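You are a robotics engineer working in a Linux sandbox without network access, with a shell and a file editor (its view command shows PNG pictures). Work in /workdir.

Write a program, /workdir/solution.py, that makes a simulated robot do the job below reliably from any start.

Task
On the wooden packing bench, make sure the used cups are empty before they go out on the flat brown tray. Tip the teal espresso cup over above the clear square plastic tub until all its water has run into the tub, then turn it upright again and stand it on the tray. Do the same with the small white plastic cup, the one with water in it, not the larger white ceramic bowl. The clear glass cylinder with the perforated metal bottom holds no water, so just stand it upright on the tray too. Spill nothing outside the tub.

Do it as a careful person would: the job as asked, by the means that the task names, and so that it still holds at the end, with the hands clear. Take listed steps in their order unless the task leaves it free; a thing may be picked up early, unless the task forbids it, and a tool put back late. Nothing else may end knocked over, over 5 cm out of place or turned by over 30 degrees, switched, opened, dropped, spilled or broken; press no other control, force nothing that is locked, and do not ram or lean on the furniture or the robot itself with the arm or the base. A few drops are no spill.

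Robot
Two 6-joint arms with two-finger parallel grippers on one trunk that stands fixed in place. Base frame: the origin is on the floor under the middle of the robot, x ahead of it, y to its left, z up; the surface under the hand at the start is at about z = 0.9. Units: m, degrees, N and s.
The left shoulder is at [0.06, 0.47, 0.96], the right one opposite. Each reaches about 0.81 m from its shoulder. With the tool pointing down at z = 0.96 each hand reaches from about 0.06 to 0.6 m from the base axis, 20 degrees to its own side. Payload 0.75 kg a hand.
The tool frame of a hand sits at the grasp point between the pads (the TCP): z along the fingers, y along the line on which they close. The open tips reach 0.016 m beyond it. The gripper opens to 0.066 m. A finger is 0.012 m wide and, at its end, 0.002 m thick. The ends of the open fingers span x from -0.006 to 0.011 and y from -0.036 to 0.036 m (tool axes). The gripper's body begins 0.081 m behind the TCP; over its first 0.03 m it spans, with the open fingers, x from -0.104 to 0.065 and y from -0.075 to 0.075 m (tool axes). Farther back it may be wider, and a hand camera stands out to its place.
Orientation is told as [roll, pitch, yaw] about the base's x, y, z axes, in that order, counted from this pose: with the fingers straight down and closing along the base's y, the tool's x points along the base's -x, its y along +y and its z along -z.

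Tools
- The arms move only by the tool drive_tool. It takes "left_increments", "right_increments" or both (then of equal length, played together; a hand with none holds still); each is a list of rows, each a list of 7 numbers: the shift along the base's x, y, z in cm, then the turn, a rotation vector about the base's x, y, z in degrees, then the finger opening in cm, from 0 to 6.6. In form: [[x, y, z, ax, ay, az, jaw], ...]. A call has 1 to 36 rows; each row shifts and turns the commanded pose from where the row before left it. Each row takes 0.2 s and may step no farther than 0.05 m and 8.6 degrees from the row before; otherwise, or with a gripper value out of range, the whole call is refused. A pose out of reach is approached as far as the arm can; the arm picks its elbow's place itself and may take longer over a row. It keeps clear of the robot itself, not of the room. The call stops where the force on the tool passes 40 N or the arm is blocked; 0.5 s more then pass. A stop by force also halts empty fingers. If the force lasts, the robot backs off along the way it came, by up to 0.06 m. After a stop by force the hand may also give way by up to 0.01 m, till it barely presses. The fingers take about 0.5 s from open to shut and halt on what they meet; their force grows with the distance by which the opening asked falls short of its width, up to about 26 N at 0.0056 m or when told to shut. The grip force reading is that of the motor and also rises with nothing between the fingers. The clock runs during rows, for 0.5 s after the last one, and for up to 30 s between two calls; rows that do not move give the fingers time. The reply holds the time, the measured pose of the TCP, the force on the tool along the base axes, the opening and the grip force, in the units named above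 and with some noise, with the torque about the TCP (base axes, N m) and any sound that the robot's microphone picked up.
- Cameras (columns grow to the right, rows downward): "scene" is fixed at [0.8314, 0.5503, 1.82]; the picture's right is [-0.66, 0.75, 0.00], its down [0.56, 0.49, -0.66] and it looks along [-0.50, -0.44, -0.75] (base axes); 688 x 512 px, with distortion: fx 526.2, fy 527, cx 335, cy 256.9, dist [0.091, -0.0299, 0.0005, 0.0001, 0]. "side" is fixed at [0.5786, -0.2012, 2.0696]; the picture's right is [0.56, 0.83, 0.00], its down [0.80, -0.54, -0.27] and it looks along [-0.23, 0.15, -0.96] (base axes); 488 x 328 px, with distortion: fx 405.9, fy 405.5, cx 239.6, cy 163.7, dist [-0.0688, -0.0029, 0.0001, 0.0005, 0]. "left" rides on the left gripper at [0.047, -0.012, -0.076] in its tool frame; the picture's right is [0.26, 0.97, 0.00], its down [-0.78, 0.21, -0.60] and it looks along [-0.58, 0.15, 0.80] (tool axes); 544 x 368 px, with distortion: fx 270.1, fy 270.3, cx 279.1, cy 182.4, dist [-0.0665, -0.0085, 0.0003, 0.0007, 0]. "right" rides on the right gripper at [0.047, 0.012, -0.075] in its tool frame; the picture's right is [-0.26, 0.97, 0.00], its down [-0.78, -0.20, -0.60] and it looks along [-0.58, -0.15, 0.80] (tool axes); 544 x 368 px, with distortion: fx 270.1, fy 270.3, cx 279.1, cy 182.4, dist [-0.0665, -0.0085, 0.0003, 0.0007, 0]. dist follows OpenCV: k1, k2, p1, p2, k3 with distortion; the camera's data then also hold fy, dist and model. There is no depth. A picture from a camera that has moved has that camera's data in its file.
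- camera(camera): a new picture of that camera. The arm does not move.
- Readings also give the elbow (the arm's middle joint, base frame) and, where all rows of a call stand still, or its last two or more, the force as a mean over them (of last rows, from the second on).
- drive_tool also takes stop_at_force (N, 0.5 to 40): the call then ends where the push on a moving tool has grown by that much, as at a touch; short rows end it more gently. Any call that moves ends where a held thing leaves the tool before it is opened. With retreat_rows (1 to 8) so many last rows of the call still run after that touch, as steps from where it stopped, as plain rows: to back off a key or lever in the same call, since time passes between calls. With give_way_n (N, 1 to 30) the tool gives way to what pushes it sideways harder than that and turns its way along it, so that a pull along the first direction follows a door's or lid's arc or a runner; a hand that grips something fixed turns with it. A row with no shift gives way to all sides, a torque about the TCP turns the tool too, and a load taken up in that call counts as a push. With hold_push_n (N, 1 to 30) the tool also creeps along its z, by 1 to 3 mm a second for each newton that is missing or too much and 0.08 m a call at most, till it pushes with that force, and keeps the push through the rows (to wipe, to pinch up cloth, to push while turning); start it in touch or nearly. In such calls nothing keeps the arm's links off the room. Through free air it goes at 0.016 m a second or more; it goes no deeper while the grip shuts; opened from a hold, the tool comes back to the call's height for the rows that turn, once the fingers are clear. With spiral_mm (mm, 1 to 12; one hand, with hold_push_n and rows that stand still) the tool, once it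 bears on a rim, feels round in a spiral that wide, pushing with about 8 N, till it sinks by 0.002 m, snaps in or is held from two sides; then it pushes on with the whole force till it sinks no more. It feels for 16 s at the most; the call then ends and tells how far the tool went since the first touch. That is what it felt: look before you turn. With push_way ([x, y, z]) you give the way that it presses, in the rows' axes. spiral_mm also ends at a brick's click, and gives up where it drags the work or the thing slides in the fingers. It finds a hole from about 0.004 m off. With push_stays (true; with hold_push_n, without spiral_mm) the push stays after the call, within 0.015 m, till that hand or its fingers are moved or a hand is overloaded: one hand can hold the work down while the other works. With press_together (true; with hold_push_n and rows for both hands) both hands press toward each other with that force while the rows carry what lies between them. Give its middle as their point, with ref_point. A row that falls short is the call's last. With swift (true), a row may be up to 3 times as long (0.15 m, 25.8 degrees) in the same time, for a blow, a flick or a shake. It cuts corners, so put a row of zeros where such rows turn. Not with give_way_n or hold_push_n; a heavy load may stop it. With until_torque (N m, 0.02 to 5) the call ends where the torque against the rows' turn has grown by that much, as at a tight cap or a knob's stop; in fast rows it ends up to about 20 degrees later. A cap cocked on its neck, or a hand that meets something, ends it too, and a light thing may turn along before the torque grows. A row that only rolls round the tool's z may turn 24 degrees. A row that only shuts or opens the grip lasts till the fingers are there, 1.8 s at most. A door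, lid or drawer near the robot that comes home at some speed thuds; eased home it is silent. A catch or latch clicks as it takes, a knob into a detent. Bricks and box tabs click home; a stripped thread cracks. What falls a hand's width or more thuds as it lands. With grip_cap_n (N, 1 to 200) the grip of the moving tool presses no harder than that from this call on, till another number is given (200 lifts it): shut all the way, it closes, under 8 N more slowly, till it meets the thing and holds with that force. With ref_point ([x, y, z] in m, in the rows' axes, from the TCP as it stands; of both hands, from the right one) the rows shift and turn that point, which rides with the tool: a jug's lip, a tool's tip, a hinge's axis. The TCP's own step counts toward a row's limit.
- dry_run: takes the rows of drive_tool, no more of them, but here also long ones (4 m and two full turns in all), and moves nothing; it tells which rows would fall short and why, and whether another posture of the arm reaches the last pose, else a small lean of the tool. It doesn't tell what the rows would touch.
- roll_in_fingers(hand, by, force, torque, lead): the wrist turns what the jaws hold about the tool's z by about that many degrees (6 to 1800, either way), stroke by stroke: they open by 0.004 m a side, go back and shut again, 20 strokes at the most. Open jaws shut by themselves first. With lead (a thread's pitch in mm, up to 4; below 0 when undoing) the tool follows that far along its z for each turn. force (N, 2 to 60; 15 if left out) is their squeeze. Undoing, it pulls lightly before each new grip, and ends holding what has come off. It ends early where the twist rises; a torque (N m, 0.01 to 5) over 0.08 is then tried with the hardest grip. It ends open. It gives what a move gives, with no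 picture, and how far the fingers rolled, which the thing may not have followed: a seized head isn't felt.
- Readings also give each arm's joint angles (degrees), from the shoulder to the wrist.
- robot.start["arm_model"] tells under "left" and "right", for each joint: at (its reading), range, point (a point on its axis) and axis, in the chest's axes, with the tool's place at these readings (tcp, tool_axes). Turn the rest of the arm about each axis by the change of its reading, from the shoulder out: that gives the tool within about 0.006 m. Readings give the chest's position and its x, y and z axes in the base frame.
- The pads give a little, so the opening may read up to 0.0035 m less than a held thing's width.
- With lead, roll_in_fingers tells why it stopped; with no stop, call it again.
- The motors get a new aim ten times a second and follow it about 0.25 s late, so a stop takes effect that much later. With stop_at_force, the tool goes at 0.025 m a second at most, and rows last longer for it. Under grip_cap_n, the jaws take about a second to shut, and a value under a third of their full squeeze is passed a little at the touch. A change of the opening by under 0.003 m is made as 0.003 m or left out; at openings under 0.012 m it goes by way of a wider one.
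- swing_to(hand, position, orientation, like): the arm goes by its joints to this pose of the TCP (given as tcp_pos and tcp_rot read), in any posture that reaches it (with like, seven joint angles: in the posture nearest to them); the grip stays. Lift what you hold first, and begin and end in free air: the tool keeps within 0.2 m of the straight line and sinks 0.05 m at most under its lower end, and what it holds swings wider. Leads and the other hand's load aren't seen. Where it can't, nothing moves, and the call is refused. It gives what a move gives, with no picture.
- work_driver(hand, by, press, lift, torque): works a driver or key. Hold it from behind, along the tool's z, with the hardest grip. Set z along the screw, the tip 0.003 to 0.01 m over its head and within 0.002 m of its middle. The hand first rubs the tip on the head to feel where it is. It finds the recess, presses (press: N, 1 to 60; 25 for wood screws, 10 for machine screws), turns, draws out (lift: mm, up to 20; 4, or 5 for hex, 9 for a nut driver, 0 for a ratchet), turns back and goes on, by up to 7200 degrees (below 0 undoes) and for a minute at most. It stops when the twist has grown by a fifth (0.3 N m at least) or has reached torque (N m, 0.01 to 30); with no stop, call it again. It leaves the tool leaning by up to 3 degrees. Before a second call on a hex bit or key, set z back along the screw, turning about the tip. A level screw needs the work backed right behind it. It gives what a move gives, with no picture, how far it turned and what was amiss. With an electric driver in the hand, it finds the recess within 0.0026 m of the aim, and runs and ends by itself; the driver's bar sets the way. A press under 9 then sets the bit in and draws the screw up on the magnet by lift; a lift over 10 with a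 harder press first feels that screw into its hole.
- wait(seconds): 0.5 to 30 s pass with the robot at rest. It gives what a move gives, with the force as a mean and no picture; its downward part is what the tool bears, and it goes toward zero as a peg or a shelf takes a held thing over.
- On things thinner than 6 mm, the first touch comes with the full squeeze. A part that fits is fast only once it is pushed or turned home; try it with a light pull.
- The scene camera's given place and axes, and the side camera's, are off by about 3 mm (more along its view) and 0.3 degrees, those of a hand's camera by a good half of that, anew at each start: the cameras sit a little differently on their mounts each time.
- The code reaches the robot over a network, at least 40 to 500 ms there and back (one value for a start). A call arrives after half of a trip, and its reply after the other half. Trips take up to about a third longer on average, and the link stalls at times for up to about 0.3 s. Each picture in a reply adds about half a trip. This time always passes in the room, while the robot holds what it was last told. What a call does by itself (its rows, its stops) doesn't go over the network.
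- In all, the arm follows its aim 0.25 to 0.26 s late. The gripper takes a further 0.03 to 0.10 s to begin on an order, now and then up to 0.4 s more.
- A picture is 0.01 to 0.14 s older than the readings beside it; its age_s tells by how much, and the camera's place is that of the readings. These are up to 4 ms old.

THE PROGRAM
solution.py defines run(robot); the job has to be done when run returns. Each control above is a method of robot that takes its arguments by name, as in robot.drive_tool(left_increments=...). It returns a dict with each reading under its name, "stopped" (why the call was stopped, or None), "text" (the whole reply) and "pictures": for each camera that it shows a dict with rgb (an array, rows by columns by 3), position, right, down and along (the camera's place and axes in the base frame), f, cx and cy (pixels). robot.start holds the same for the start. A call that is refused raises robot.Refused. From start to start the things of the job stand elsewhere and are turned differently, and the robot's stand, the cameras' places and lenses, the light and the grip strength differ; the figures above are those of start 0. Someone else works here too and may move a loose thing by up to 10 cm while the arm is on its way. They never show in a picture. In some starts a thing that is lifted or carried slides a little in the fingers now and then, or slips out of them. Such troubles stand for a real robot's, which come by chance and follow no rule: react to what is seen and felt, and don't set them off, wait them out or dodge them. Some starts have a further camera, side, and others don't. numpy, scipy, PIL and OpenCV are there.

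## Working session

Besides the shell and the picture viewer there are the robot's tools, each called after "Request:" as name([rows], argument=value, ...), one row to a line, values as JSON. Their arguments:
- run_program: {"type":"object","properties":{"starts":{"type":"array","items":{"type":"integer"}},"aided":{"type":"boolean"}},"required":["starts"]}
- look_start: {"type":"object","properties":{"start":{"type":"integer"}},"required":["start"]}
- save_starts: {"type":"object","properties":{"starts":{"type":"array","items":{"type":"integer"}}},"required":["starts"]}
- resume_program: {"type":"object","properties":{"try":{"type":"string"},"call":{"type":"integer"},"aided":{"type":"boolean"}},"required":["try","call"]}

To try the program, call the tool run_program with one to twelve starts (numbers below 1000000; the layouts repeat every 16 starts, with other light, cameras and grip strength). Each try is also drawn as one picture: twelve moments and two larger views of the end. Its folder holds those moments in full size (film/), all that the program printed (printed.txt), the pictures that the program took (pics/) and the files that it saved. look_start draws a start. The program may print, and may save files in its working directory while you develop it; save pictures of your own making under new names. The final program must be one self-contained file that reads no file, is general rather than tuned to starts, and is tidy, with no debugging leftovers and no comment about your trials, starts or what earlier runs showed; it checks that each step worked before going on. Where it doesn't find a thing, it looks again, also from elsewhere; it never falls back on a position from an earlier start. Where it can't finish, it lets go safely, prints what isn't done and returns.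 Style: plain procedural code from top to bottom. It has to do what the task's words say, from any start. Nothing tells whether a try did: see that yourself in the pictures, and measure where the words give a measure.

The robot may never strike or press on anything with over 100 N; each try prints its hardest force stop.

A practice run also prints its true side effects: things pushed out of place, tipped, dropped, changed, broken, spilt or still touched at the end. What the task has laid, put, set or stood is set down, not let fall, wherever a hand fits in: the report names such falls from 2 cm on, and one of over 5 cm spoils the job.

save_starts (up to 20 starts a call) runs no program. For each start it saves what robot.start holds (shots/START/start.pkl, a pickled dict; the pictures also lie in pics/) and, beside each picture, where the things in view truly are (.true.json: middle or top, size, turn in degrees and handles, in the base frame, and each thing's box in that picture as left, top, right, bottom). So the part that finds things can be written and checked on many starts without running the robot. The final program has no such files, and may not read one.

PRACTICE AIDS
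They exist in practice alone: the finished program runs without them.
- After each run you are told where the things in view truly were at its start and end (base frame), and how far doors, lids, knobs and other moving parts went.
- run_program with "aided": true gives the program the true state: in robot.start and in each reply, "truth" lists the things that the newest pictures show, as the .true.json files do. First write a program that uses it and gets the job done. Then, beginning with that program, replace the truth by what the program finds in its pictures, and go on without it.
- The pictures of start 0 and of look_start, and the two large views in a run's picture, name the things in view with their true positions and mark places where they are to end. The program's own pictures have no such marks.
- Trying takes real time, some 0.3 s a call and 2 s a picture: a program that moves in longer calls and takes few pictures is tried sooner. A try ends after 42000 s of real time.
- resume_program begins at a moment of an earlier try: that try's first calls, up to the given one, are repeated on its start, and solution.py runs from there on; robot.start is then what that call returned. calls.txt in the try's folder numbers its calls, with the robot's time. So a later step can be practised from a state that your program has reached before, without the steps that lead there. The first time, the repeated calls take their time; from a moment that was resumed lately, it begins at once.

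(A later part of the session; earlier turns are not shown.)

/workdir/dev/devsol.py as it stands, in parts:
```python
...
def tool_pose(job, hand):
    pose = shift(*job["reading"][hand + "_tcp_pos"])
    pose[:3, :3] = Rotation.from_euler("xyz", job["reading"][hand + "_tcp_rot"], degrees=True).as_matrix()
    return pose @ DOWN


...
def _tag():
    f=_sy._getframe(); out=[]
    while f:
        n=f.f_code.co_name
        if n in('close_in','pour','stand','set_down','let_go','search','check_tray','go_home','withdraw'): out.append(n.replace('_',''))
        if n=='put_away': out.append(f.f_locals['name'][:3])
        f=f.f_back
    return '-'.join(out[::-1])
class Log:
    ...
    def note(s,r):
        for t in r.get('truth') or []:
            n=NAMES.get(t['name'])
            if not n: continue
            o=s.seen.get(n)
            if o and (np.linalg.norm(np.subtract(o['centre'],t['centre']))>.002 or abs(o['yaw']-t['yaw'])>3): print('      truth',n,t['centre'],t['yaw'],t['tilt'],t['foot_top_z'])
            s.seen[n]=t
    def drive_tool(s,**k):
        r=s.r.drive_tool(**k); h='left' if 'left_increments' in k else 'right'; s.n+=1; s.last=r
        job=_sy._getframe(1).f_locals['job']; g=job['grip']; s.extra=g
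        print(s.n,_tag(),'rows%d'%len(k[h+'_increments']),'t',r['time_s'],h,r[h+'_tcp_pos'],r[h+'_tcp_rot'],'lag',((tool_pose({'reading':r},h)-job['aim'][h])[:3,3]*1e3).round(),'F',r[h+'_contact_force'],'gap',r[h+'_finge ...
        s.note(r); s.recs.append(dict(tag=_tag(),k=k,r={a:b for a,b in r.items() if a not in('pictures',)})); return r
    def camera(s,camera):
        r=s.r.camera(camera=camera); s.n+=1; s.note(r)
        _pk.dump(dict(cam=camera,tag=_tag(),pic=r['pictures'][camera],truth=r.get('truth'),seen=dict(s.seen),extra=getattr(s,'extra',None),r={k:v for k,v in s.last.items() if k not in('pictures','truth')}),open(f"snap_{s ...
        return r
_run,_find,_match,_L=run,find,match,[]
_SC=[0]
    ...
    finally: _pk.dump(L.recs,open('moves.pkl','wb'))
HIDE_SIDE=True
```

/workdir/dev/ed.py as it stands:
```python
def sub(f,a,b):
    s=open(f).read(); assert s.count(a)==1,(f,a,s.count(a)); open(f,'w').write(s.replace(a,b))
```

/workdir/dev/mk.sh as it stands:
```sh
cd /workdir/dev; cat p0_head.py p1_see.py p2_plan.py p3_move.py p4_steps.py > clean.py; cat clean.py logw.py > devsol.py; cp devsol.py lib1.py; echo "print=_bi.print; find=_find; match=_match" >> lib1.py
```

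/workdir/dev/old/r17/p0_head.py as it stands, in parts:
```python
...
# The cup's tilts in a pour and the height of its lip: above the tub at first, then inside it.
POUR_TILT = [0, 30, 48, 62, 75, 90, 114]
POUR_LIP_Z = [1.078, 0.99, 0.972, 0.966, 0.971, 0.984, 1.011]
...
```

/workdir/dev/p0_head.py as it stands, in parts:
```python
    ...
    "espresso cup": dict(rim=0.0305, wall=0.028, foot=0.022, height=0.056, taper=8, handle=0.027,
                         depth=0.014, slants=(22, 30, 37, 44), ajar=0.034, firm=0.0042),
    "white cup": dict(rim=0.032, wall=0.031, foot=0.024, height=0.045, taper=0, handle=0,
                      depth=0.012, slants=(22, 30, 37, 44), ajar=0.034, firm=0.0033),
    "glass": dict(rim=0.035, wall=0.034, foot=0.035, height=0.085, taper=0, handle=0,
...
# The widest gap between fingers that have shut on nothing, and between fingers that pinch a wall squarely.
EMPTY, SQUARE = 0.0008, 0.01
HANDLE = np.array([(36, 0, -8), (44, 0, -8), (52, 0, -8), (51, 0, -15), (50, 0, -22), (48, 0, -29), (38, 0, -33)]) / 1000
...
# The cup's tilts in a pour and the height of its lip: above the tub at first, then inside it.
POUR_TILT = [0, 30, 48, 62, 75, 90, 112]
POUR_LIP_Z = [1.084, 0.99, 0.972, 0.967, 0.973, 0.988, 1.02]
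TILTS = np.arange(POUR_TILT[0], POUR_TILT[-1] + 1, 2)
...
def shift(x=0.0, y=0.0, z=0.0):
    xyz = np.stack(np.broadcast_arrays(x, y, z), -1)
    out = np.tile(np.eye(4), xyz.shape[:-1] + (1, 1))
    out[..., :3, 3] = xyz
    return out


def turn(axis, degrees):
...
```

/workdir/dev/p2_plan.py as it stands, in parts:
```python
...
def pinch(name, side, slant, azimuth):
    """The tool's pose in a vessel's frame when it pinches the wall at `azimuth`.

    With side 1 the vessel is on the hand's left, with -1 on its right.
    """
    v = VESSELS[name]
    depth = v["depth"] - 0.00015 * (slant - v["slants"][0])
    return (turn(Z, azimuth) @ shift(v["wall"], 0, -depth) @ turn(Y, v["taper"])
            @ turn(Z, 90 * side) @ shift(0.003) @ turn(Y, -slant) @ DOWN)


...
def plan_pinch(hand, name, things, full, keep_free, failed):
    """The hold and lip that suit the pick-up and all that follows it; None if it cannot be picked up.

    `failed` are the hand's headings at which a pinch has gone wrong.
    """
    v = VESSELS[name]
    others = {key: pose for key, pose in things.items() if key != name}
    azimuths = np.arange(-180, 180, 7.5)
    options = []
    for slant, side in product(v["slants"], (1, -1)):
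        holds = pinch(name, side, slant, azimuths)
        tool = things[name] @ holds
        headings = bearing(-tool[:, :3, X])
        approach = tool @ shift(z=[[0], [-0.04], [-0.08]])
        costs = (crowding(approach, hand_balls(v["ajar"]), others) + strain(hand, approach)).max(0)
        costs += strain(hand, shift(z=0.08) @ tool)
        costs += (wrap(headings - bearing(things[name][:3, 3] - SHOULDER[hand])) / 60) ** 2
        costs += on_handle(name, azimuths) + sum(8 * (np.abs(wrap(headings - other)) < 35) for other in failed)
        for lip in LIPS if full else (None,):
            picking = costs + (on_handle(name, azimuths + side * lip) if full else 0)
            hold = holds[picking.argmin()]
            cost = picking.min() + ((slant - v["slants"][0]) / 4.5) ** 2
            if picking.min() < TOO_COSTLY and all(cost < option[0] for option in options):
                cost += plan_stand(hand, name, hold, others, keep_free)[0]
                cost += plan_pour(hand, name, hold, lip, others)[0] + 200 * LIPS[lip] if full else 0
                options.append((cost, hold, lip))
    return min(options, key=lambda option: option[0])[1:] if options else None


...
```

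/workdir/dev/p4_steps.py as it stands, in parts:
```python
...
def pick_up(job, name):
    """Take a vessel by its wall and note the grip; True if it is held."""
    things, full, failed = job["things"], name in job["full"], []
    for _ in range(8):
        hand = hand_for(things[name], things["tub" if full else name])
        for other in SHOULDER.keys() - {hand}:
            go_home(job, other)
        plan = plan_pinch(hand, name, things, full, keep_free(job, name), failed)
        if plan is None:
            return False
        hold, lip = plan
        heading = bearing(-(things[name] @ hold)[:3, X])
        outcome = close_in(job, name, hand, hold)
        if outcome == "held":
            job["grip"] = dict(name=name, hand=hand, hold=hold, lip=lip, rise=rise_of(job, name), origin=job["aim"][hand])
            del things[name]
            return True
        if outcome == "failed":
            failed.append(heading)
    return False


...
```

View /workdir/dev/m1.png

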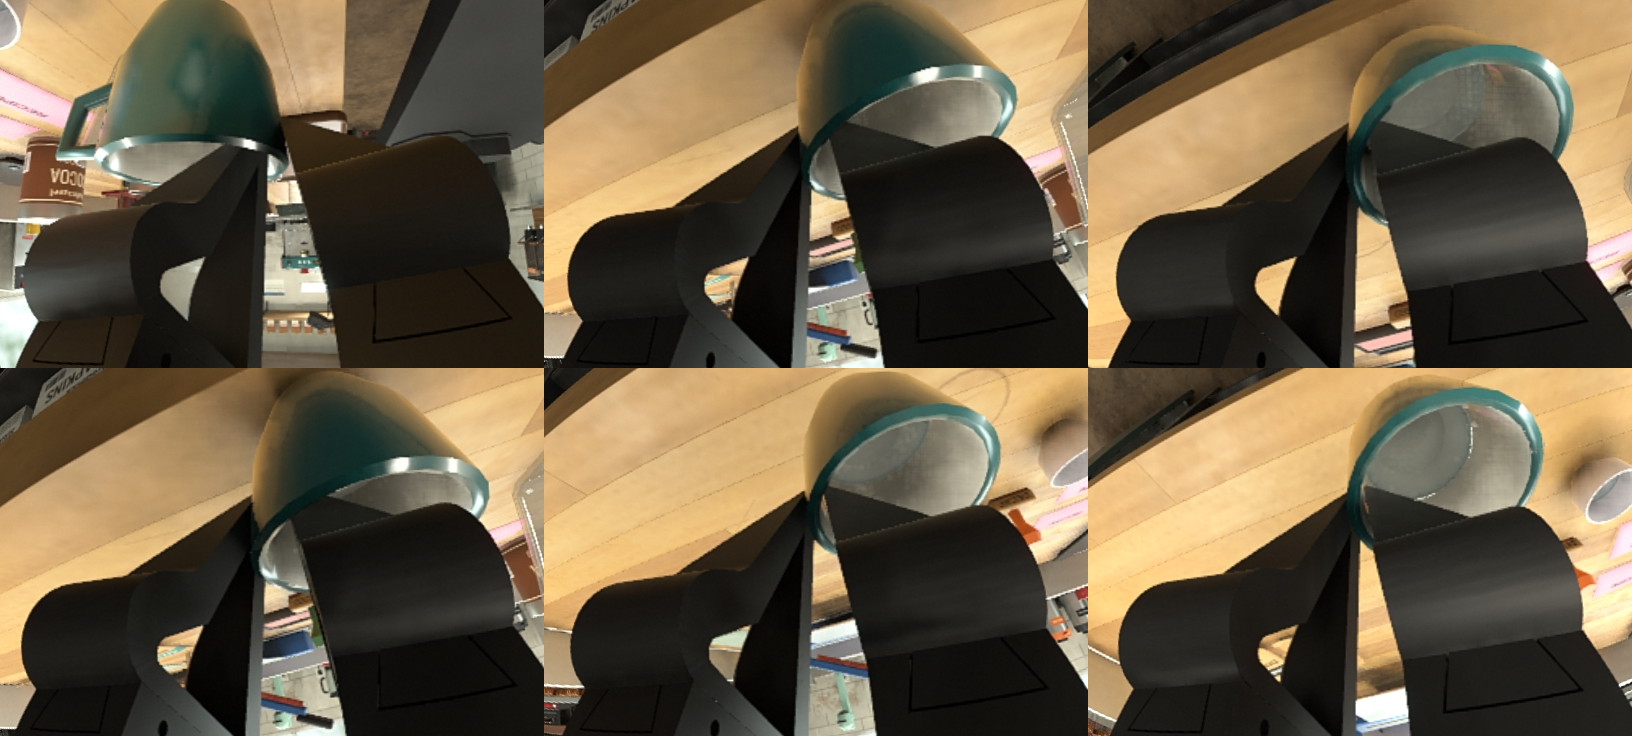

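```bash
cd /workdir/dev; for d in ../runs/022_*; do echo $d $(stat -c %y $d/log.txt | cut -c12-19) $(stat -c %y $(ls $d/snap_* | head -1) | cut -c12-19) $(stat -c %y $d/solution.py | cut -c12-19); done; cat > /tmp/e.py <<'EOF'
from ed import sub
sub('p0_head.py',"depth=0.014, slants=(22, 30, 37, 44), ajar=0.034, firm=0.0042)","depth=0.01, slants=(30, 37, 44), ajar=0.034, firm=0.0045)")
sub('p0_head.py',"depth=0.012, slants=(22, 30, 37, 44), ajar=0.034, firm=0.0033)","depth=0.006, slants=(30, 37, 44), ajar=0.034, firm=0.0033)")
sub('p0_head.py',"EMPTY, SQUARE = 0.0008, 0.01","EMPTY, SQUARE = 0.0008, 0.0095")
sub('p0_head.py',"POUR_TILT = [0, 30, 48, 62, 75, 90, 112]","POUR_TILT = [0, 30, 48, 62, 75, 90, 114]")
sub('p0_head.py',"POUR_LIP_Z = [1.084, 0.99, 0.972, 0.967, 0.973, 0.988, 1.02]","POUR_LIP_Z = [1.084, 0.99, 0.972, 0.966, 0.971, 0.984, 1.011]")
sub('p2_plan.py','v["depth"] - 0.00015 * (slant - v["slants"][0])','v["depth"]')
sub('p2_plan.py','''    depth = v["depth"]
    return (turn(Z, azimuth) @ shift(v["wall"], 0, -depth)''','''    return (turn(Z, azimuth) @ shift(v["wall"], 0, -v["depth"])''')
sub('p2_plan.py','((slant - v["slants"][0]) / 4.5) ** 2','1.15 * (slant - v["slants"][0])')
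sub('p4_steps.py','''        if outcome == "failed":
            failed.append(heading)
''','''        failed += [heading] * (outcome == "failed")
        if len(failed) == 4:
            break
''')
sub('logw.py',"""        s.note(r); s.recs.append(dict(tag=_tag(),k=k,r={a:b for a,b in r.items() if a not in('pictures',)})); return r
""","""        s.note(r); s.recs.append(dict(tag=_tag(),k=k,r={a:b for a,b in r.items() if a not in('pictures',)}))
        if EXTRA and .0008<r[h+'_finger_gap']<.013 and 'pictures' in dir(s) and tool_pose({'reading':r},h)[2,2]<-.6:
            s.extra=dict(g or s.plan,inhand=True); s.camera(h); s.extra=g
        return r
    pictures=1
""")
sub('logw.py',"HIDE_SIDE=True","""HIDE_SIDE=True; EXTRA=True
_close_in=close_in
def close_in(job,name,hand,hold):
    job['robot'].plan=dict(name=name,hand=hand,hold=hold)
    return _close_in(job,name,hand,hold)""")
EOF
PYTHONPATH=. python3 /tmp/e.py && sh mk.sh && python3 tp.py | cut -c1-150; cp devsol.py ../solution.py; python3 mock.py 0 1 7; python3 mock.py fuzz $(seq 0 8)
```

```text
../runs/022_start12 20:13:18 18:18:46 18:18:27
../runs/022_start135 20:54:39 18:18:07 18:17:53
../runs/022_start141 19:52:15 18:18:06 18:17:54
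../runs/022_start160 20:10:22 18:18:08 18:17:55
../runs/022_start161 20:08:25 18:18:39 18:18:24
../runs/022_start162 20:06:53 18:18:43 18:18:27
../runs/022_start163 20:00:20 18:19:14 18:19:03
../runs/022_start164 21:30:39 18:19:22 18:19:07
../runs/022_start167 20:00:17 18:19:25 18:19:08
../runs/022_start169 19:57:07 18:18:06 18:17:55
../runs/022_start171 20:00:10 18:18:45 18:18:28
../runs/022_start175 19:55:41 18:19:22 18:19:07
0 esp sl31 r0.46 c32 pour90 5 r0.574 c25 stand 11 r0.564 c30 m39 | whi sl30 r0.32 c85 pour120 4 r0.576 c22 stand 6 r0.538 c35 m36 | gla sl10 r0.41 c32
1 esp sl31 r0.41 c35 pour90 5 r0.552 c19 stand 5 r0.527 c36 m54 | whi sl30 r0.40 c37 pour120 3 r0.566 c22 stand 5 r0.459 c36 m36 | gla sl10 r0.45 c333
2 esp sl31 r0.35 c90 pour120 2 r0.519 c26 stand 5 r0.512 c50 m54 | whi sl30 r0.40 c37 pour120 1 r0.529 c21 stand 4 r0.453 c36 m49 | gla sl10 r0.51 c26
3 esp sl31 r0.32 c90 pour120 6 r0.577 c23 stand 8 r0.554 c60 m37 | whi sl30 r0.44 c75 pour120 2 r0.548 c22 stand 6 r0.489 c29 m36 | gla sl10 r0.42 c26
4 esp sl31 r0.32 c120 pour90 3 r0.565 c27 stand 6 r0.534 c118 m49 | whi sl30 r0.44 c87 pour120 4 r0.567 c22 stand 5 r0.457 c39 m39 | gla sl10 r0.51 c2
5 esp sl31 r0.31 c79 pour120 4 r0.567 c25 stand 5 r0.529 c98 m75 | whi sl30 r0.39 c35 pour120 1 r0.521 c22 stand 5 r0.515 c35 m49 | gla sl10 r0.40 c27
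6 esp sl31 r0.26 c81 pour120 3 r0.531 c25 stand 4 r0.480 c44 m54 | whi sl30 r0.32 c36 pour120 1 r0.509 c22 stand 4 r0.440 c34 m49 | gla sl10 r0.34 c34
7 esp sl45 r0.25 c130 pour90 5 r0.567 c23 stand 25 r0.578 c23 m54 | whi sl37 r0.39 c56 pour120 3 r0.568 c29 stand 12 r0.565 c24 m24 | gla sl10 r0.40 c
8 esp sl31 r0.29 c31 pour120 3 r0.534 c24 stand 5 r0.522 c34 m54 | whi sl30 r0.27 c34 pour120 1 r0.510 c22 stand 4 r0.467 c36 m49 | gla sl10 r0.36 c35
9 esp sl31 r0.30 c38 pour120 2 r0.536 c26 stand 7 r0.549 c56 m39 | whi sl30 r0.44 c41 pour120 1 r0.519 c22 stand 5 r0.528 c38 m49 | gla sl10 r0.49 c31
10 esp sl31 r0.42 c34 pour120 1 r0.497 c26 stand 5 r0.516 c40 m62 | whi sl30 r0.36 c40 pour120 1 r0.504 c22 stand 4 r0.413 c31 m49 | gla sl10 r0.50 c2
11 esp sl31 r0.44 c37 pour90 5 r0.567 c22 stand 12 r0.575 c29 m54 | whi sl30 r0.34 c44 pour120 4 r0.570 c22 stand 6 r0.525 c30 m36 | gla sl10 r0.34 c2
12 esp sl31 r0.28 c128 pour120 2 r0.531 c26 stand 5 r0.522 c34 m54 | whi sl30 r0.33 c40 pour120 1 r0.510 c22 stand 4 r0.467 c36 m49 | gla sl10 r0.37 c
13 esp sl31 r0.31 c89 pour120 4 r0.536 c22 stand 5 r0.521 c64 m75 | whi sl30 r0.43 c49 pour120 1 r0.524 c22 stand 5 r0.423 c33 m36 | gla sl10 r0.49 c1
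14 esp sl31 r0.32 c55 pour120 3 r0.528 c25 stand 5 r0.512 c61 m54 | whi sl30 r0.38 c37 pour120 1 r0.506 c22 stand 4 r0.453 c35 m49 | gla sl10 r0.44 c2
15 esp sl38 r0.33 c59 pour120 2 r0.541 c26 stand 10 r0.568 c59 m39 | whi sl30 r0.40 c32 pour120 2 r0.548 c22 stand 7 r0.545 c31 m36 | gla sl10 r0.37 c
0 robot s 81 calls 18 cpu 0.9 [('espresso cup', 16), ('white cup', 45)]  []
1 robot s 78 calls 18 cpu 0.8 [('espresso cup', 13), ('white cup', 42)]  []
7 robot s 81 calls 18 cpu 0.9 [('espresso cup', 14), ('white cup', 44)]  []
0 robot s 99 calls 25 cpu 1.1 [('espresso cup', 23), ('white cup', 58)]  []
1 robot s 87 calls 21 cpu 0.9 [('espresso cup', 20), ('white cup', 47)]  []
2 robot s 132 calls 35 cpu 1.5 [('espresso cup', 24), ('white cup', 56)]  []
3 robot s 93 calls 23 cpu 1.2 [('espresso cup', 21), ('white cup', 55)]  []
4 robot s 111 calls 29 cpu 1.4 [('espresso cup', 27), ('white cup', 75)]  []
5 robot s 98 calls 26 cpu 1.1 [('espresso cup', 29), ('white cup', 55)]  []
6 robot s 142 calls 38 cpu 1.7 [('white cup', 53), ('espresso cup', 121)]  []
7 robot s 108 calls 27 cpu 1.5 [('espresso cup', 34), ('white cup', 63)]  []
8 robot s 105 calls 26 cpu 1.1 [('espresso cup', 20), ('white cup', 69)]  []
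```

Request:
run_program(starts=[135,23,160,164,176,177,179,181,183,185,187,191], aided=true)

```text
start 135: the program ran to its end; ended at 73 s after 52 calls; force stops 0; side effects: serving tray was pushed out of place; picture: runs/023_start135/film.png
truly, at the start (base frame, m): espresso cup middle [0.343, -0.276, 0.928], turned -20.0 degrees; food tub middle [0.439, -0.067, 0.947], turned 88.0 degrees; serving tray middle [0.43, 0.22, 0.908], turned 90.0 degrees; powder measure middle [0.487, -0.229, 0.923], turned 68.0 degrees; grounds cylinder middle [0.409, 0.46, 0.942], turned -154.0 degrees; bench brush middle [0.6, 0.57, 0.907], turned -82.0 degrees; probe thermometer middle [0.599, 0.343, 0.909], turned -100.0 degrees; passed stamp middle [0.6, -0.325, 0.935], turned -90.0 degrees; decaf stamp middle [0.6, -0.25, 0.935], turned -90.0 degrees
truly, at the end (base frame, m): espresso cup middle [0.459, 0.059, 0.932], turned -15.0 degrees; food tub middle [0.443, -0.079, 0.947], turned 94.0 degrees; serving tray middle [0.429, 0.162, 0.908], turned 93.0 degrees; powder measure middle [0.341, 0.06, 0.927], turned 104.0 degrees; grounds cylinder middle [0.381, 0.257, 0.946], turned -177.0 degrees; bench brush middle [0.6, 0.57, 0.907], turned -82.0 degrees; probe thermometer middle [0.599, 0.343, 0.909], turned -100.0 degrees; passed stamp middle [0.6, -0.325, 0.935], turned -90.0 degrees; decaf stamp middle [0.6, -0.25, 0.935], turned -90.0 degrees

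start 23: the program ran to its end; ended at 132 s after 127 calls; force stops 0; side effects: espresso cup tipped; spilled 21 ml or g; rinse tub was pushed out of place; serving tray was pushed out of place; espresso cup was dropped, not set down; something was spilt; picture: runs/023_start23/film.png
truly, at the start (base frame, m): espresso cup middle [0.343, -0.276, 0.928], turned -20.0 degrees; food tub middle [0.439, -0.067, 0.947], turned 88.0 degrees; serving tray middle [0.43, 0.22, 0.908], turned 90.0 degrees; powder measure middle [0.487, -0.229, 0.923], turned 68.0 degrees; grounds cylinder middle [0.409, 0.46, 0.942], turned -154.0 degrees; bench brush middle [0.6, 0.57, 0.907], turned -82.0 degrees; probe thermometer middle [0.599, 0.343, 0.909], turned -100.0 degrees; passed stamp middle [0.6, -0.325, 0.935], turned -90.0 degrees; decaf stamp middle [0.6, -0.25, 0.935], turned -90.0 degrees
truly, at the end (base frame, m): espresso cup middle [0.495, -0.048, 0.927], turned 54.0 degrees; food tub middle [0.478, 0.046, 0.947], turned 97.0 degrees; serving tray middle [0.43, 0.281, 0.908], turned 97.0 degrees; powder measure middle [0.362, 0.151, 0.927], turned 65.0 degrees; grounds cylinder middle [0.375, 0.359, 0.946], turned -164.0 degrees; bench brush middle [0.6, 0.57, 0.907], turned -82.0 degrees; probe thermometer middle [0.599, 0.343, 0.909], turned -100.0 degrees; passed stamp middle [0.6, -0.325, 0.935], turned -90.0 degrees; decaf stamp middle [0.6, -0.25, 0.935], turned -90.0 degrees
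truly, parts that move: kitchen scale tare button slides from 0 (shut) to 2 (open) mm: -0 at the start, -0 to -0 on the way, -0 at the end
Not done: the espresso cup has not been emptied into the tub.
Not done: the espresso cup is not seen standing on the tray.

start 160: the program ran to its end; ended at 89 s after 40 calls; force stops 0; side effects: none; picture: runs/023_start160/film.png
truly, at the start (base frame, m): espresso cup middle [0.282, -0.254, 0.928], turned 96.0 degrees; food tub middle [0.463, -0.11, 0.947], turned 90.0 degrees; serving tray middle [0.38, 0.17, 0.908], turned 90.0 degrees; powder measure middle [0.402, -0.35, 0.923], turned -29.0 degrees; grounds cylinder middle [0.41, 0.53, 0.942], turned 100.0 degrees; passed stamp middle [0.55, -0.375, 0.935], turned -90.0 degrees; bench brush middle [0.55, 0.52, 0.907], turned -82.0 degrees; probe thermometer middle [0.549, 0.293, 0.909], turned -100.0 degrees; decaf stamp middle [0.55, -0.3, 0.935], turned -90.0 degrees; cupping bowl middle [0.58, 0.71, 0.931], turned -90.0 degrees; ink pad middle [0.67, -0.42, 0.908], turned -90.0 degrees
truly, at the end (base frame, m): espresso cup middle [0.427, 0.063, 0.932], turned -124.0 degrees; food tub middle [0.463, -0.11, 0.947], turned 90.0 degrees; serving tray middle [0.38, 0.17, 0.908], turned 90.0 degrees; powder measure middle [0.311, 0.068, 0.927], turned 35.0 degrees; grounds cylinder middle [0.333, 0.255, 0.946], turned 67.0 degrees; bench brush middle [0.55, 0.52, 0.907], turned -82.0 degrees; passed stamp middle [0.55, -0.375, 0.935], turned -90.0 degrees; probe thermometer middle [0.549, 0.293, 0.909], turned -100.0 degrees; decaf stamp middle [0.55, -0.3, 0.935], turned -90.0 degrees; cupping bowl middle [0.58, 0.71, 0.931], turned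 -90.0 degrees; ink pad middle [0.67, -0.42, 0.908], turned -90.0 degrees
truly, parts that move: kitchen scale tare button slides from 0 (shut) to 2 (open) mm: -0 at the start, -0 to -0 on the way, -0 at the end

start 164: the program ran to its end; ended at 87 s after 48 calls; force stops 0; side effects: something was spilt; picture: runs/023_start164/film.png
truly, at the start (base frame, m): espresso cup middle [0.395, -0.461, 0.928], turned 162.0 degrees; food tub middle [0.55, -0.274, 0.947], turned 4.0 degrees; serving tray middle [0.48, 0.02, 0.908], turned 90.0 degrees; powder measure middle [0.575, -0.488, 0.923], turned 25.0 degrees; grounds cylinder middle [0.496, 0.275, 0.942], turned 43.0 degrees; decaf stamp middle [0.65, -0.45, 0.935], turned -90.0 degrees; passed stamp middle [0.65, -0.525, 0.935], turned -90.0 degrees; bench brush middle [0.65, 0.37, 0.907], turned -82.0 degrees
truly, at the end (base frame, m): espresso cup middle [0.417, 0.031, 0.932], turned -171.0 degrees; food tub middle [0.55, -0.274, 0.947], turned 4.0 degrees; serving tray middle [0.481, 0.021, 0.908], turned 90.0 degrees; powder measure middle [0.431, -0.087, 0.927], turned 57.0 degrees; grounds cylinder middle [0.441, 0.12, 0.946], turned 13.0 degrees; decaf stamp middle [0.65, -0.45, 0.935], turned -90.0 degrees; passed stamp middle [0.65, -0.525, 0.935], turned -90.0 degrees; bench brush middle [0.65, 0.37, 0.907], turned -82.0 degrees
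truly, parts that move: kitchen scale tare button slides from 0 (shut) to 2 (open) mm: -0 at the start, -0 to -0 on the way, -0 at the end

start 176: the program ran to its end; ended at 76 s after 44 calls; force stops 0; side effects: none; picture: runs/023_start176/film.png
truly, at the start (base frame, m): espresso cup middle [0.282, -0.254, 0.928], turned 96.0 degrees; food tub middle [0.463, -0.11, 0.947], turned 90.0 degrees; serving tray middle [0.38, 0.17, 0.908], turned 90.0 degrees; powder measure middle [0.402, -0.35, 0.923], turned -29.0 degrees; grounds cylinder middle [0.41, 0.53, 0.942], turned 100.0 degrees; passed stamp middle [0.55, -0.375, 0.935], turned -90.0 degrees; bench brush middle [0.55, 0.52, 0.907], turned -82.0 degrees; probe thermometer middle [0.549, 0.293, 0.909], turned -100.0 degrees; decaf stamp middle [0.55, -0.3, 0.935], turned -90.0 degrees; cupping bowl middle [0.58, 0.71, 0.931], turned -90.0 degrees; ink pad middle [0.67, -0.42, 0.908], turned -90.0 degrees
truly, at the end (base frame, m): espresso cup middle [0.408, 0.064, 0.932], turned 42.0 degrees; food tub middle [0.463, -0.11, 0.947], turned 90.0 degrees; serving tray middle [0.38, 0.17, 0.908], turned 90.0 degrees; powder measure middle [0.299, 0.078, 0.927], turned 40.0 degrees; grounds cylinder middle [0.331, 0.27, 0.946], turned 64.0 degrees; bench brush middle [0.55, 0.52, 0.907], turned -82.0 degrees; passed stamp middle [0.55, -0.375, 0.935], turned -90.0 degrees; probe thermometer middle [0.549, 0.293, 0.909], turned -100.0 degrees; decaf stamp middle [0.55, -0.3, 0.935], turned -90.0 degrees; cupping bowl middle [0.58, 0.71, 0.931], turned -90.0 degrees; ink pad middle [0.67, -0.42, 0.908], turned -90.0 degrees
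truly, parts that move: kitchen scale tare button slides from 0 (shut) to 2 (open) mm: -0 at the start, -0 to -0 on the way, -0 at the end

start 177: the program ran to its end; ended at 93 s after 55 calls; force stops 0; side effects: none; picture: runs/023_start177/film.png
truly, at the start (base frame, m): espresso cup middle [0.513, -0.496, 0.928], turned -80.0 degrees; food tub middle [0.546, -0.265, 0.947], turned 90.0 degrees; serving tray middle [0.48, 0.02, 0.908], turned 90.0 degrees; powder measure middle [0.518, -0.396, 0.923], turned 5.0 degrees; grounds cylinder middle [0.46, 0.374, 0.942], turned 91.0 degrees; decaf stamp middle [0.65, -0.45, 0.935], turned -90.0 degrees; passed stamp middle [0.65, -0.525, 0.935], turned -90.0 degrees; bench brush middle [0.65, 0.37, 0.907], turned -82.0 degrees
truly, at the end (base frame, m): espresso cup middle [0.52, -0.094, 0.932], turned -77.0 degrees; food tub middle [0.546, -0.265, 0.947], turned 91.0 degrees; serving tray middle [0.48, 0.02, 0.908], turned 90.0 degrees; powder measure middle [0.409, -0.087, 0.927], turned 13.0 degrees; grounds cylinder middle [0.419, 0.116, 0.946], turned 40.0 degrees; decaf stamp middle [0.65, -0.45, 0.935], turned -90.0 degrees; passed stamp middle [0.65, -0.525, 0.935], turned -90.0 degrees; bench brush middle [0.65, 0.37, 0.907], turned -82.0 degrees; cupping bowl middle [0.68, 0.56, 0.931], turned -90.0 degrees
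truly, parts that move: kitchen scale tare button slides from 0 (shut) to 2 (open) mm: -0 at the start, -0 to -0 on the way, -0 at the end

start 179: the program ran to its end; ended at 137 s after 81 calls; force stops 0; side effects: none; picture: runs/023_start179/film.png
truly, at the start (base frame, m): espresso cup middle [0.439, -0.403, 0.928], turned 72.0 degrees; food tub middle [0.49, -0.2, 0.947], turned 90.0 degrees; serving tray middle [0.48, 0.07, 0.908], turned 90.0 degrees; powder measure middle [0.577, -0.453, 0.923], turned 19.0 degrees; grounds cylinder middle [0.419, 0.402, 0.942], turned 69.0 degrees; passed stamp middle [0.65, -0.475, 0.935], turned -90.0 degrees; decaf stamp middle [0.65, -0.4, 0.935], turned -90.0 degrees; bench brush middle [0.65, 0.42, 0.907], turned -82.0 degrees
truly, at the end (base frame, m): espresso cup middle [0.397, 0.061, 0.932], turned 134.0 degrees; food tub middle [0.49, -0.2, 0.947], turned 90.0 degrees; serving tray middle [0.48, 0.069, 0.908], turned 90.0 degrees; powder measure middle [0.405, -0.043, 0.927], turned 75.0 degrees; grounds cylinder middle [0.454, 0.163, 0.946], turned 35.0 degrees; passed stamp middle [0.65, -0.475, 0.935], turned -90.0 degrees; decaf stamp middle [0.65, -0.4, 0.935], turned -90.0 degrees; bench brush middle [0.65, 0.42, 0.907], turned -82.0 degrees
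truly, parts that move: kitchen scale tare button slides from 0 (shut) to 2 (open) mm: -0 at the start, -0 to -0 on the way, -0 at the end; print key slides from 0 (shut) to 3 (open) mm: -0 at the start, -0 to -0 on the way, -0 at the end

start 181: the program ran to its end; ended at 70 s after 40 calls; force stops 0; side effects: none; picture: runs/023_start181/film.png
truly, at the start (base frame, m): espresso cup middle [0.361, -0.454, 0.928], turned 34.0 degrees; food tub middle [0.489, -0.282, 0.947], turned -4.0 degrees; serving tray middle [0.43, 0.02, 0.908], turned 90.0 degrees; powder measure middle [0.518, -0.495, 0.923], turned 158.0 degrees; grounds cylinder middle [0.386, 0.358, 0.942], turned -4.0 degrees; decaf stamp middle [0.6, -0.45, 0.935], turned -90.0 degrees; passed stamp middle [0.6, -0.525, 0.935], turned -90.0 degrees; bench brush middle [0.6, 0.37, 0.907], turned -82.0 degrees; cupping bowl middle [0.63, 0.56, 0.931], turned -90.0 degrees; cupping bowl middle [0.63, 0.665, 0.931], turned -90.0 degrees
truly, at the end (base frame, m): espresso cup middle [0.454, -0.037, 0.932], turned 117.0 degrees; food tub middle [0.489, -0.282, 0.947], turned -4.0 degrees; serving tray middle [0.43, 0.02, 0.908], turned 90.0 degrees; powder measure middle [0.356, -0.087, 0.927], turned -153.0 degrees; grounds cylinder middle [0.393, 0.111, 0.946], turned -41.0 degrees; decaf stamp middle [0.6, -0.45, 0.935], turned -90.0 degrees; passed stamp middle [0.6, -0.525, 0.935], turned -90.0 degrees; bench brush middle [0.6, 0.37, 0.907], turned -82.0 degrees; cupping bowl middle [0.63, 0.56, 0.931], turned -90.0 degrees; cupping bowl middle [0.63, 0.665, 0.931], turned -90.0 degrees
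truly, parts that move: kitchen scale tare button slides from 0 (shut) to 2 (open) mm: -0 at the start, -0 to -0 on the way, -0 at the end; print key slides from 0 (shut) to 3 (open) mm: -0 at the start, -0 to -0 on the way, -0 at the end

start 183: the program ran to its end; ended at 69 s after 40 calls; force stops 0; side effects: none; picture: runs/023_start183/film.png
truly, at the start (base frame, m): espresso cup middle [0.343, -0.276, 0.928], turned -20.0 degrees; food tub middle [0.439, -0.067, 0.947], turned 88.0 degrees; serving tray middle [0.43, 0.22, 0.908], turned 90.0 degrees; powder measure middle [0.487, -0.229, 0.923], turned 68.0 degrees; grounds cylinder middle [0.409, 0.46, 0.942], turned -154.0 degrees; bench brush middle [0.6, 0.57, 0.907], turned -82.0 degrees; probe thermometer middle [0.599, 0.343, 0.909], turned -100.0 degrees; passed stamp middle [0.6, -0.325, 0.935], turned -90.0 degrees; decaf stamp middle [0.6, -0.25, 0.935], turned -90.0 degrees
truly, at the end (base frame, m): espresso cup middle [0.43, 0.129, 0.932], turned -16.0 degrees; food tub middle [0.439, -0.067, 0.947], turned 88.0 degrees; serving tray middle [0.431, 0.222, 0.908], turned 90.0 degrees; powder measure middle [0.325, 0.126, 0.927], turned 102.0 degrees; grounds cylinder middle [0.377, 0.317, 0.946], turned -171.0 degrees; bench brush middle [0.6, 0.57, 0.907], turned -82.0 degrees; probe thermometer middle [0.599, 0.343, 0.909], turned -100.0 degrees; passed stamp middle [0.6, -0.325, 0.935], turned -90.0 degrees; decaf stamp middle [0.6, -0.25, 0.935], turned -90.0 degrees

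start 185: the program ran to its end; ended at 72 s after 40 calls; force stops 0; side effects: none; picture: runs/023_start185/film.png
truly, at the start (base frame, m): espresso cup middle [0.389, -0.469, 0.928], turned -170.0 degrees; food tub middle [0.464, -0.274, 0.947], turned -14.0 degrees; serving tray middle [0.48, 0.07, 0.908], turned 90.0 degrees; powder measure middle [0.565, -0.452, 0.923], turned 71.0 degrees; grounds cylinder middle [0.507, 0.43, 0.942], turned 42.0 degrees; passed stamp middle [0.65, -0.475, 0.935], turned -90.0 degrees; decaf stamp middle [0.65, -0.4, 0.935], turned -90.0 degrees; bench brush middle [0.65, 0.42, 0.907], turned -82.0 degrees
truly, at the end (base frame, m): espresso cup middle [0.518, -0.046, 0.932], turned -90.0 degrees; food tub middle [0.464, -0.274, 0.947], turned -14.0 degrees; serving tray middle [0.481, 0.071, 0.908], turned 90.0 degrees; powder measure middle [0.407, -0.029, 0.927], turned 96.0 degrees; grounds cylinder middle [0.442, 0.151, 0.946], turned 23.0 degrees; passed stamp middle [0.65, -0.475, 0.935], turned -90.0 degrees; decaf stamp middle [0.65, -0.4, 0.935], turned -90.0 degrees; bench brush middle [0.65, 0.42, 0.907], turned -82.0 degrees
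truly, parts that move: kitchen scale tare button slides from 0 (shut) to 2 (open) mm: -0 at the start, -0 to -0 on the way, -0 at the end; print key slides from 0 (shut) to 3 (open) mm: -0 at the start, -0 to -0 on the way, -0 at the end

start 187: the program ran to its end; ended at 88 s after 40 calls; force stops 0; side effects: none; picture: runs/023_start187/film.png
truly, at the start (base frame, m): espresso cup middle [0.312, -0.357, 0.928], turned 73.0 degrees; food tub middle [0.448, -0.104, 0.947], turned 98.0 degrees; serving tray middle [0.38, 0.17, 0.908], turned 90.0 degrees; powder measure middle [0.403, -0.252, 0.923], turned 69.0 degrees; grounds cylinder middle [0.32, 0.491, 0.942], turned -43.0 degrees; passed stamp middle [0.55, -0.375, 0.935], turned -90.0 degrees; bench brush middle [0.55, 0.52, 0.907], turned -82.0 degrees; probe thermometer middle [0.549, 0.293, 0.909], turned -100.0 degrees; decaf stamp middle [0.55, -0.3, 0.935], turned -90.0 degrees; cupping bowl middle [0.58, 0.71, 0.931], turned -90.0 degrees; ink pad middle [0.67, -0.42, 0.908], turned -90.0 degrees
truly, at the end (base frame, m): espresso cup middle [0.397, 0.072, 0.932], turned -126.0 degrees; food tub middle [0.448, -0.104, 0.947], turned 98.0 degrees; serving tray middle [0.381, 0.172, 0.908], turned 90.0 degrees; powder measure middle [0.279, 0.077, 0.927], turned 126.0 degrees; grounds cylinder middle [0.321, 0.253, 0.946], turned -75.0 degrees; passed stamp middle [0.55, -0.375, 0.935], turned -90.0 degrees; bench brush middle [0.55, 0.52, 0.907], turned -82.0 degrees; probe thermometer middle [0.549, 0.293, 0.909], turned -100.0 degrees; decaf stamp middle [0.55, -0.3, 0.935], turned -90.0 degrees; cupping bowl middle [0.58, 0.71, 0.931], turned -90.0 degrees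; ink pad middle [0.67, -0.42, 0.908], turned -90.0 degrees

start 191: the program ran to its end; ended at 67 s after 40 calls; force stops 0; side effects: none; picture: runs/023_start191/film.png
truly, at the start (base frame, m): espresso cup middle [0.387, -0.414, 0.928], turned 143.0 degrees; food tub middle [0.458, -0.153, 0.947], turned -177.0 degrees; serving tray middle [0.4, 0.199, 0.908], turned -91.0 degrees; powder measure middle [0.459, -0.276, 0.923], turned 1.0 degrees; grounds cylinder middle [0.355, 0.458, 0.942], turned -17.0 degrees; passed stamp middle [0.6, -0.425, 0.935], turned -90.0 degrees; bench brush middle [0.6, 0.47, 0.907], turned -82.0 degrees; decaf stamp middle [0.6, -0.35, 0.935], turned -90.0 degrees; probe thermometer middle [0.599, 0.243, 0.909], turned -100.0 degrees; cupping bowl middle [0.63, 0.66, 0.931], turned -90.0 degrees
truly, at the end (base frame, m): espresso cup middle [0.454, 0.085, 0.932], turned -99.0 degrees; food tub middle [0.458, -0.153, 0.947], turned -177.0 degrees; serving tray middle [0.4, 0.2, 0.908], turned -91.0 degrees; powder measure middle [0.338, 0.072, 0.927], turned -25.0 degrees; grounds cylinder middle [0.364, 0.288, 0.946], turned -53.0 degrees; passed stamp middle [0.6, -0.425, 0.935], turned -90.0 degrees; bench brush middle [0.6, 0.47, 0.907], turned -82.0 degrees; decaf stamp middle [0.6, -0.35, 0.935], turned -90.0 degrees; probe thermometer middle [0.599, 0.243, 0.909], turned -100.0 degrees; cupping bowl middle [0.63, 0.66, 0.931], turned -90.0 degrees
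```

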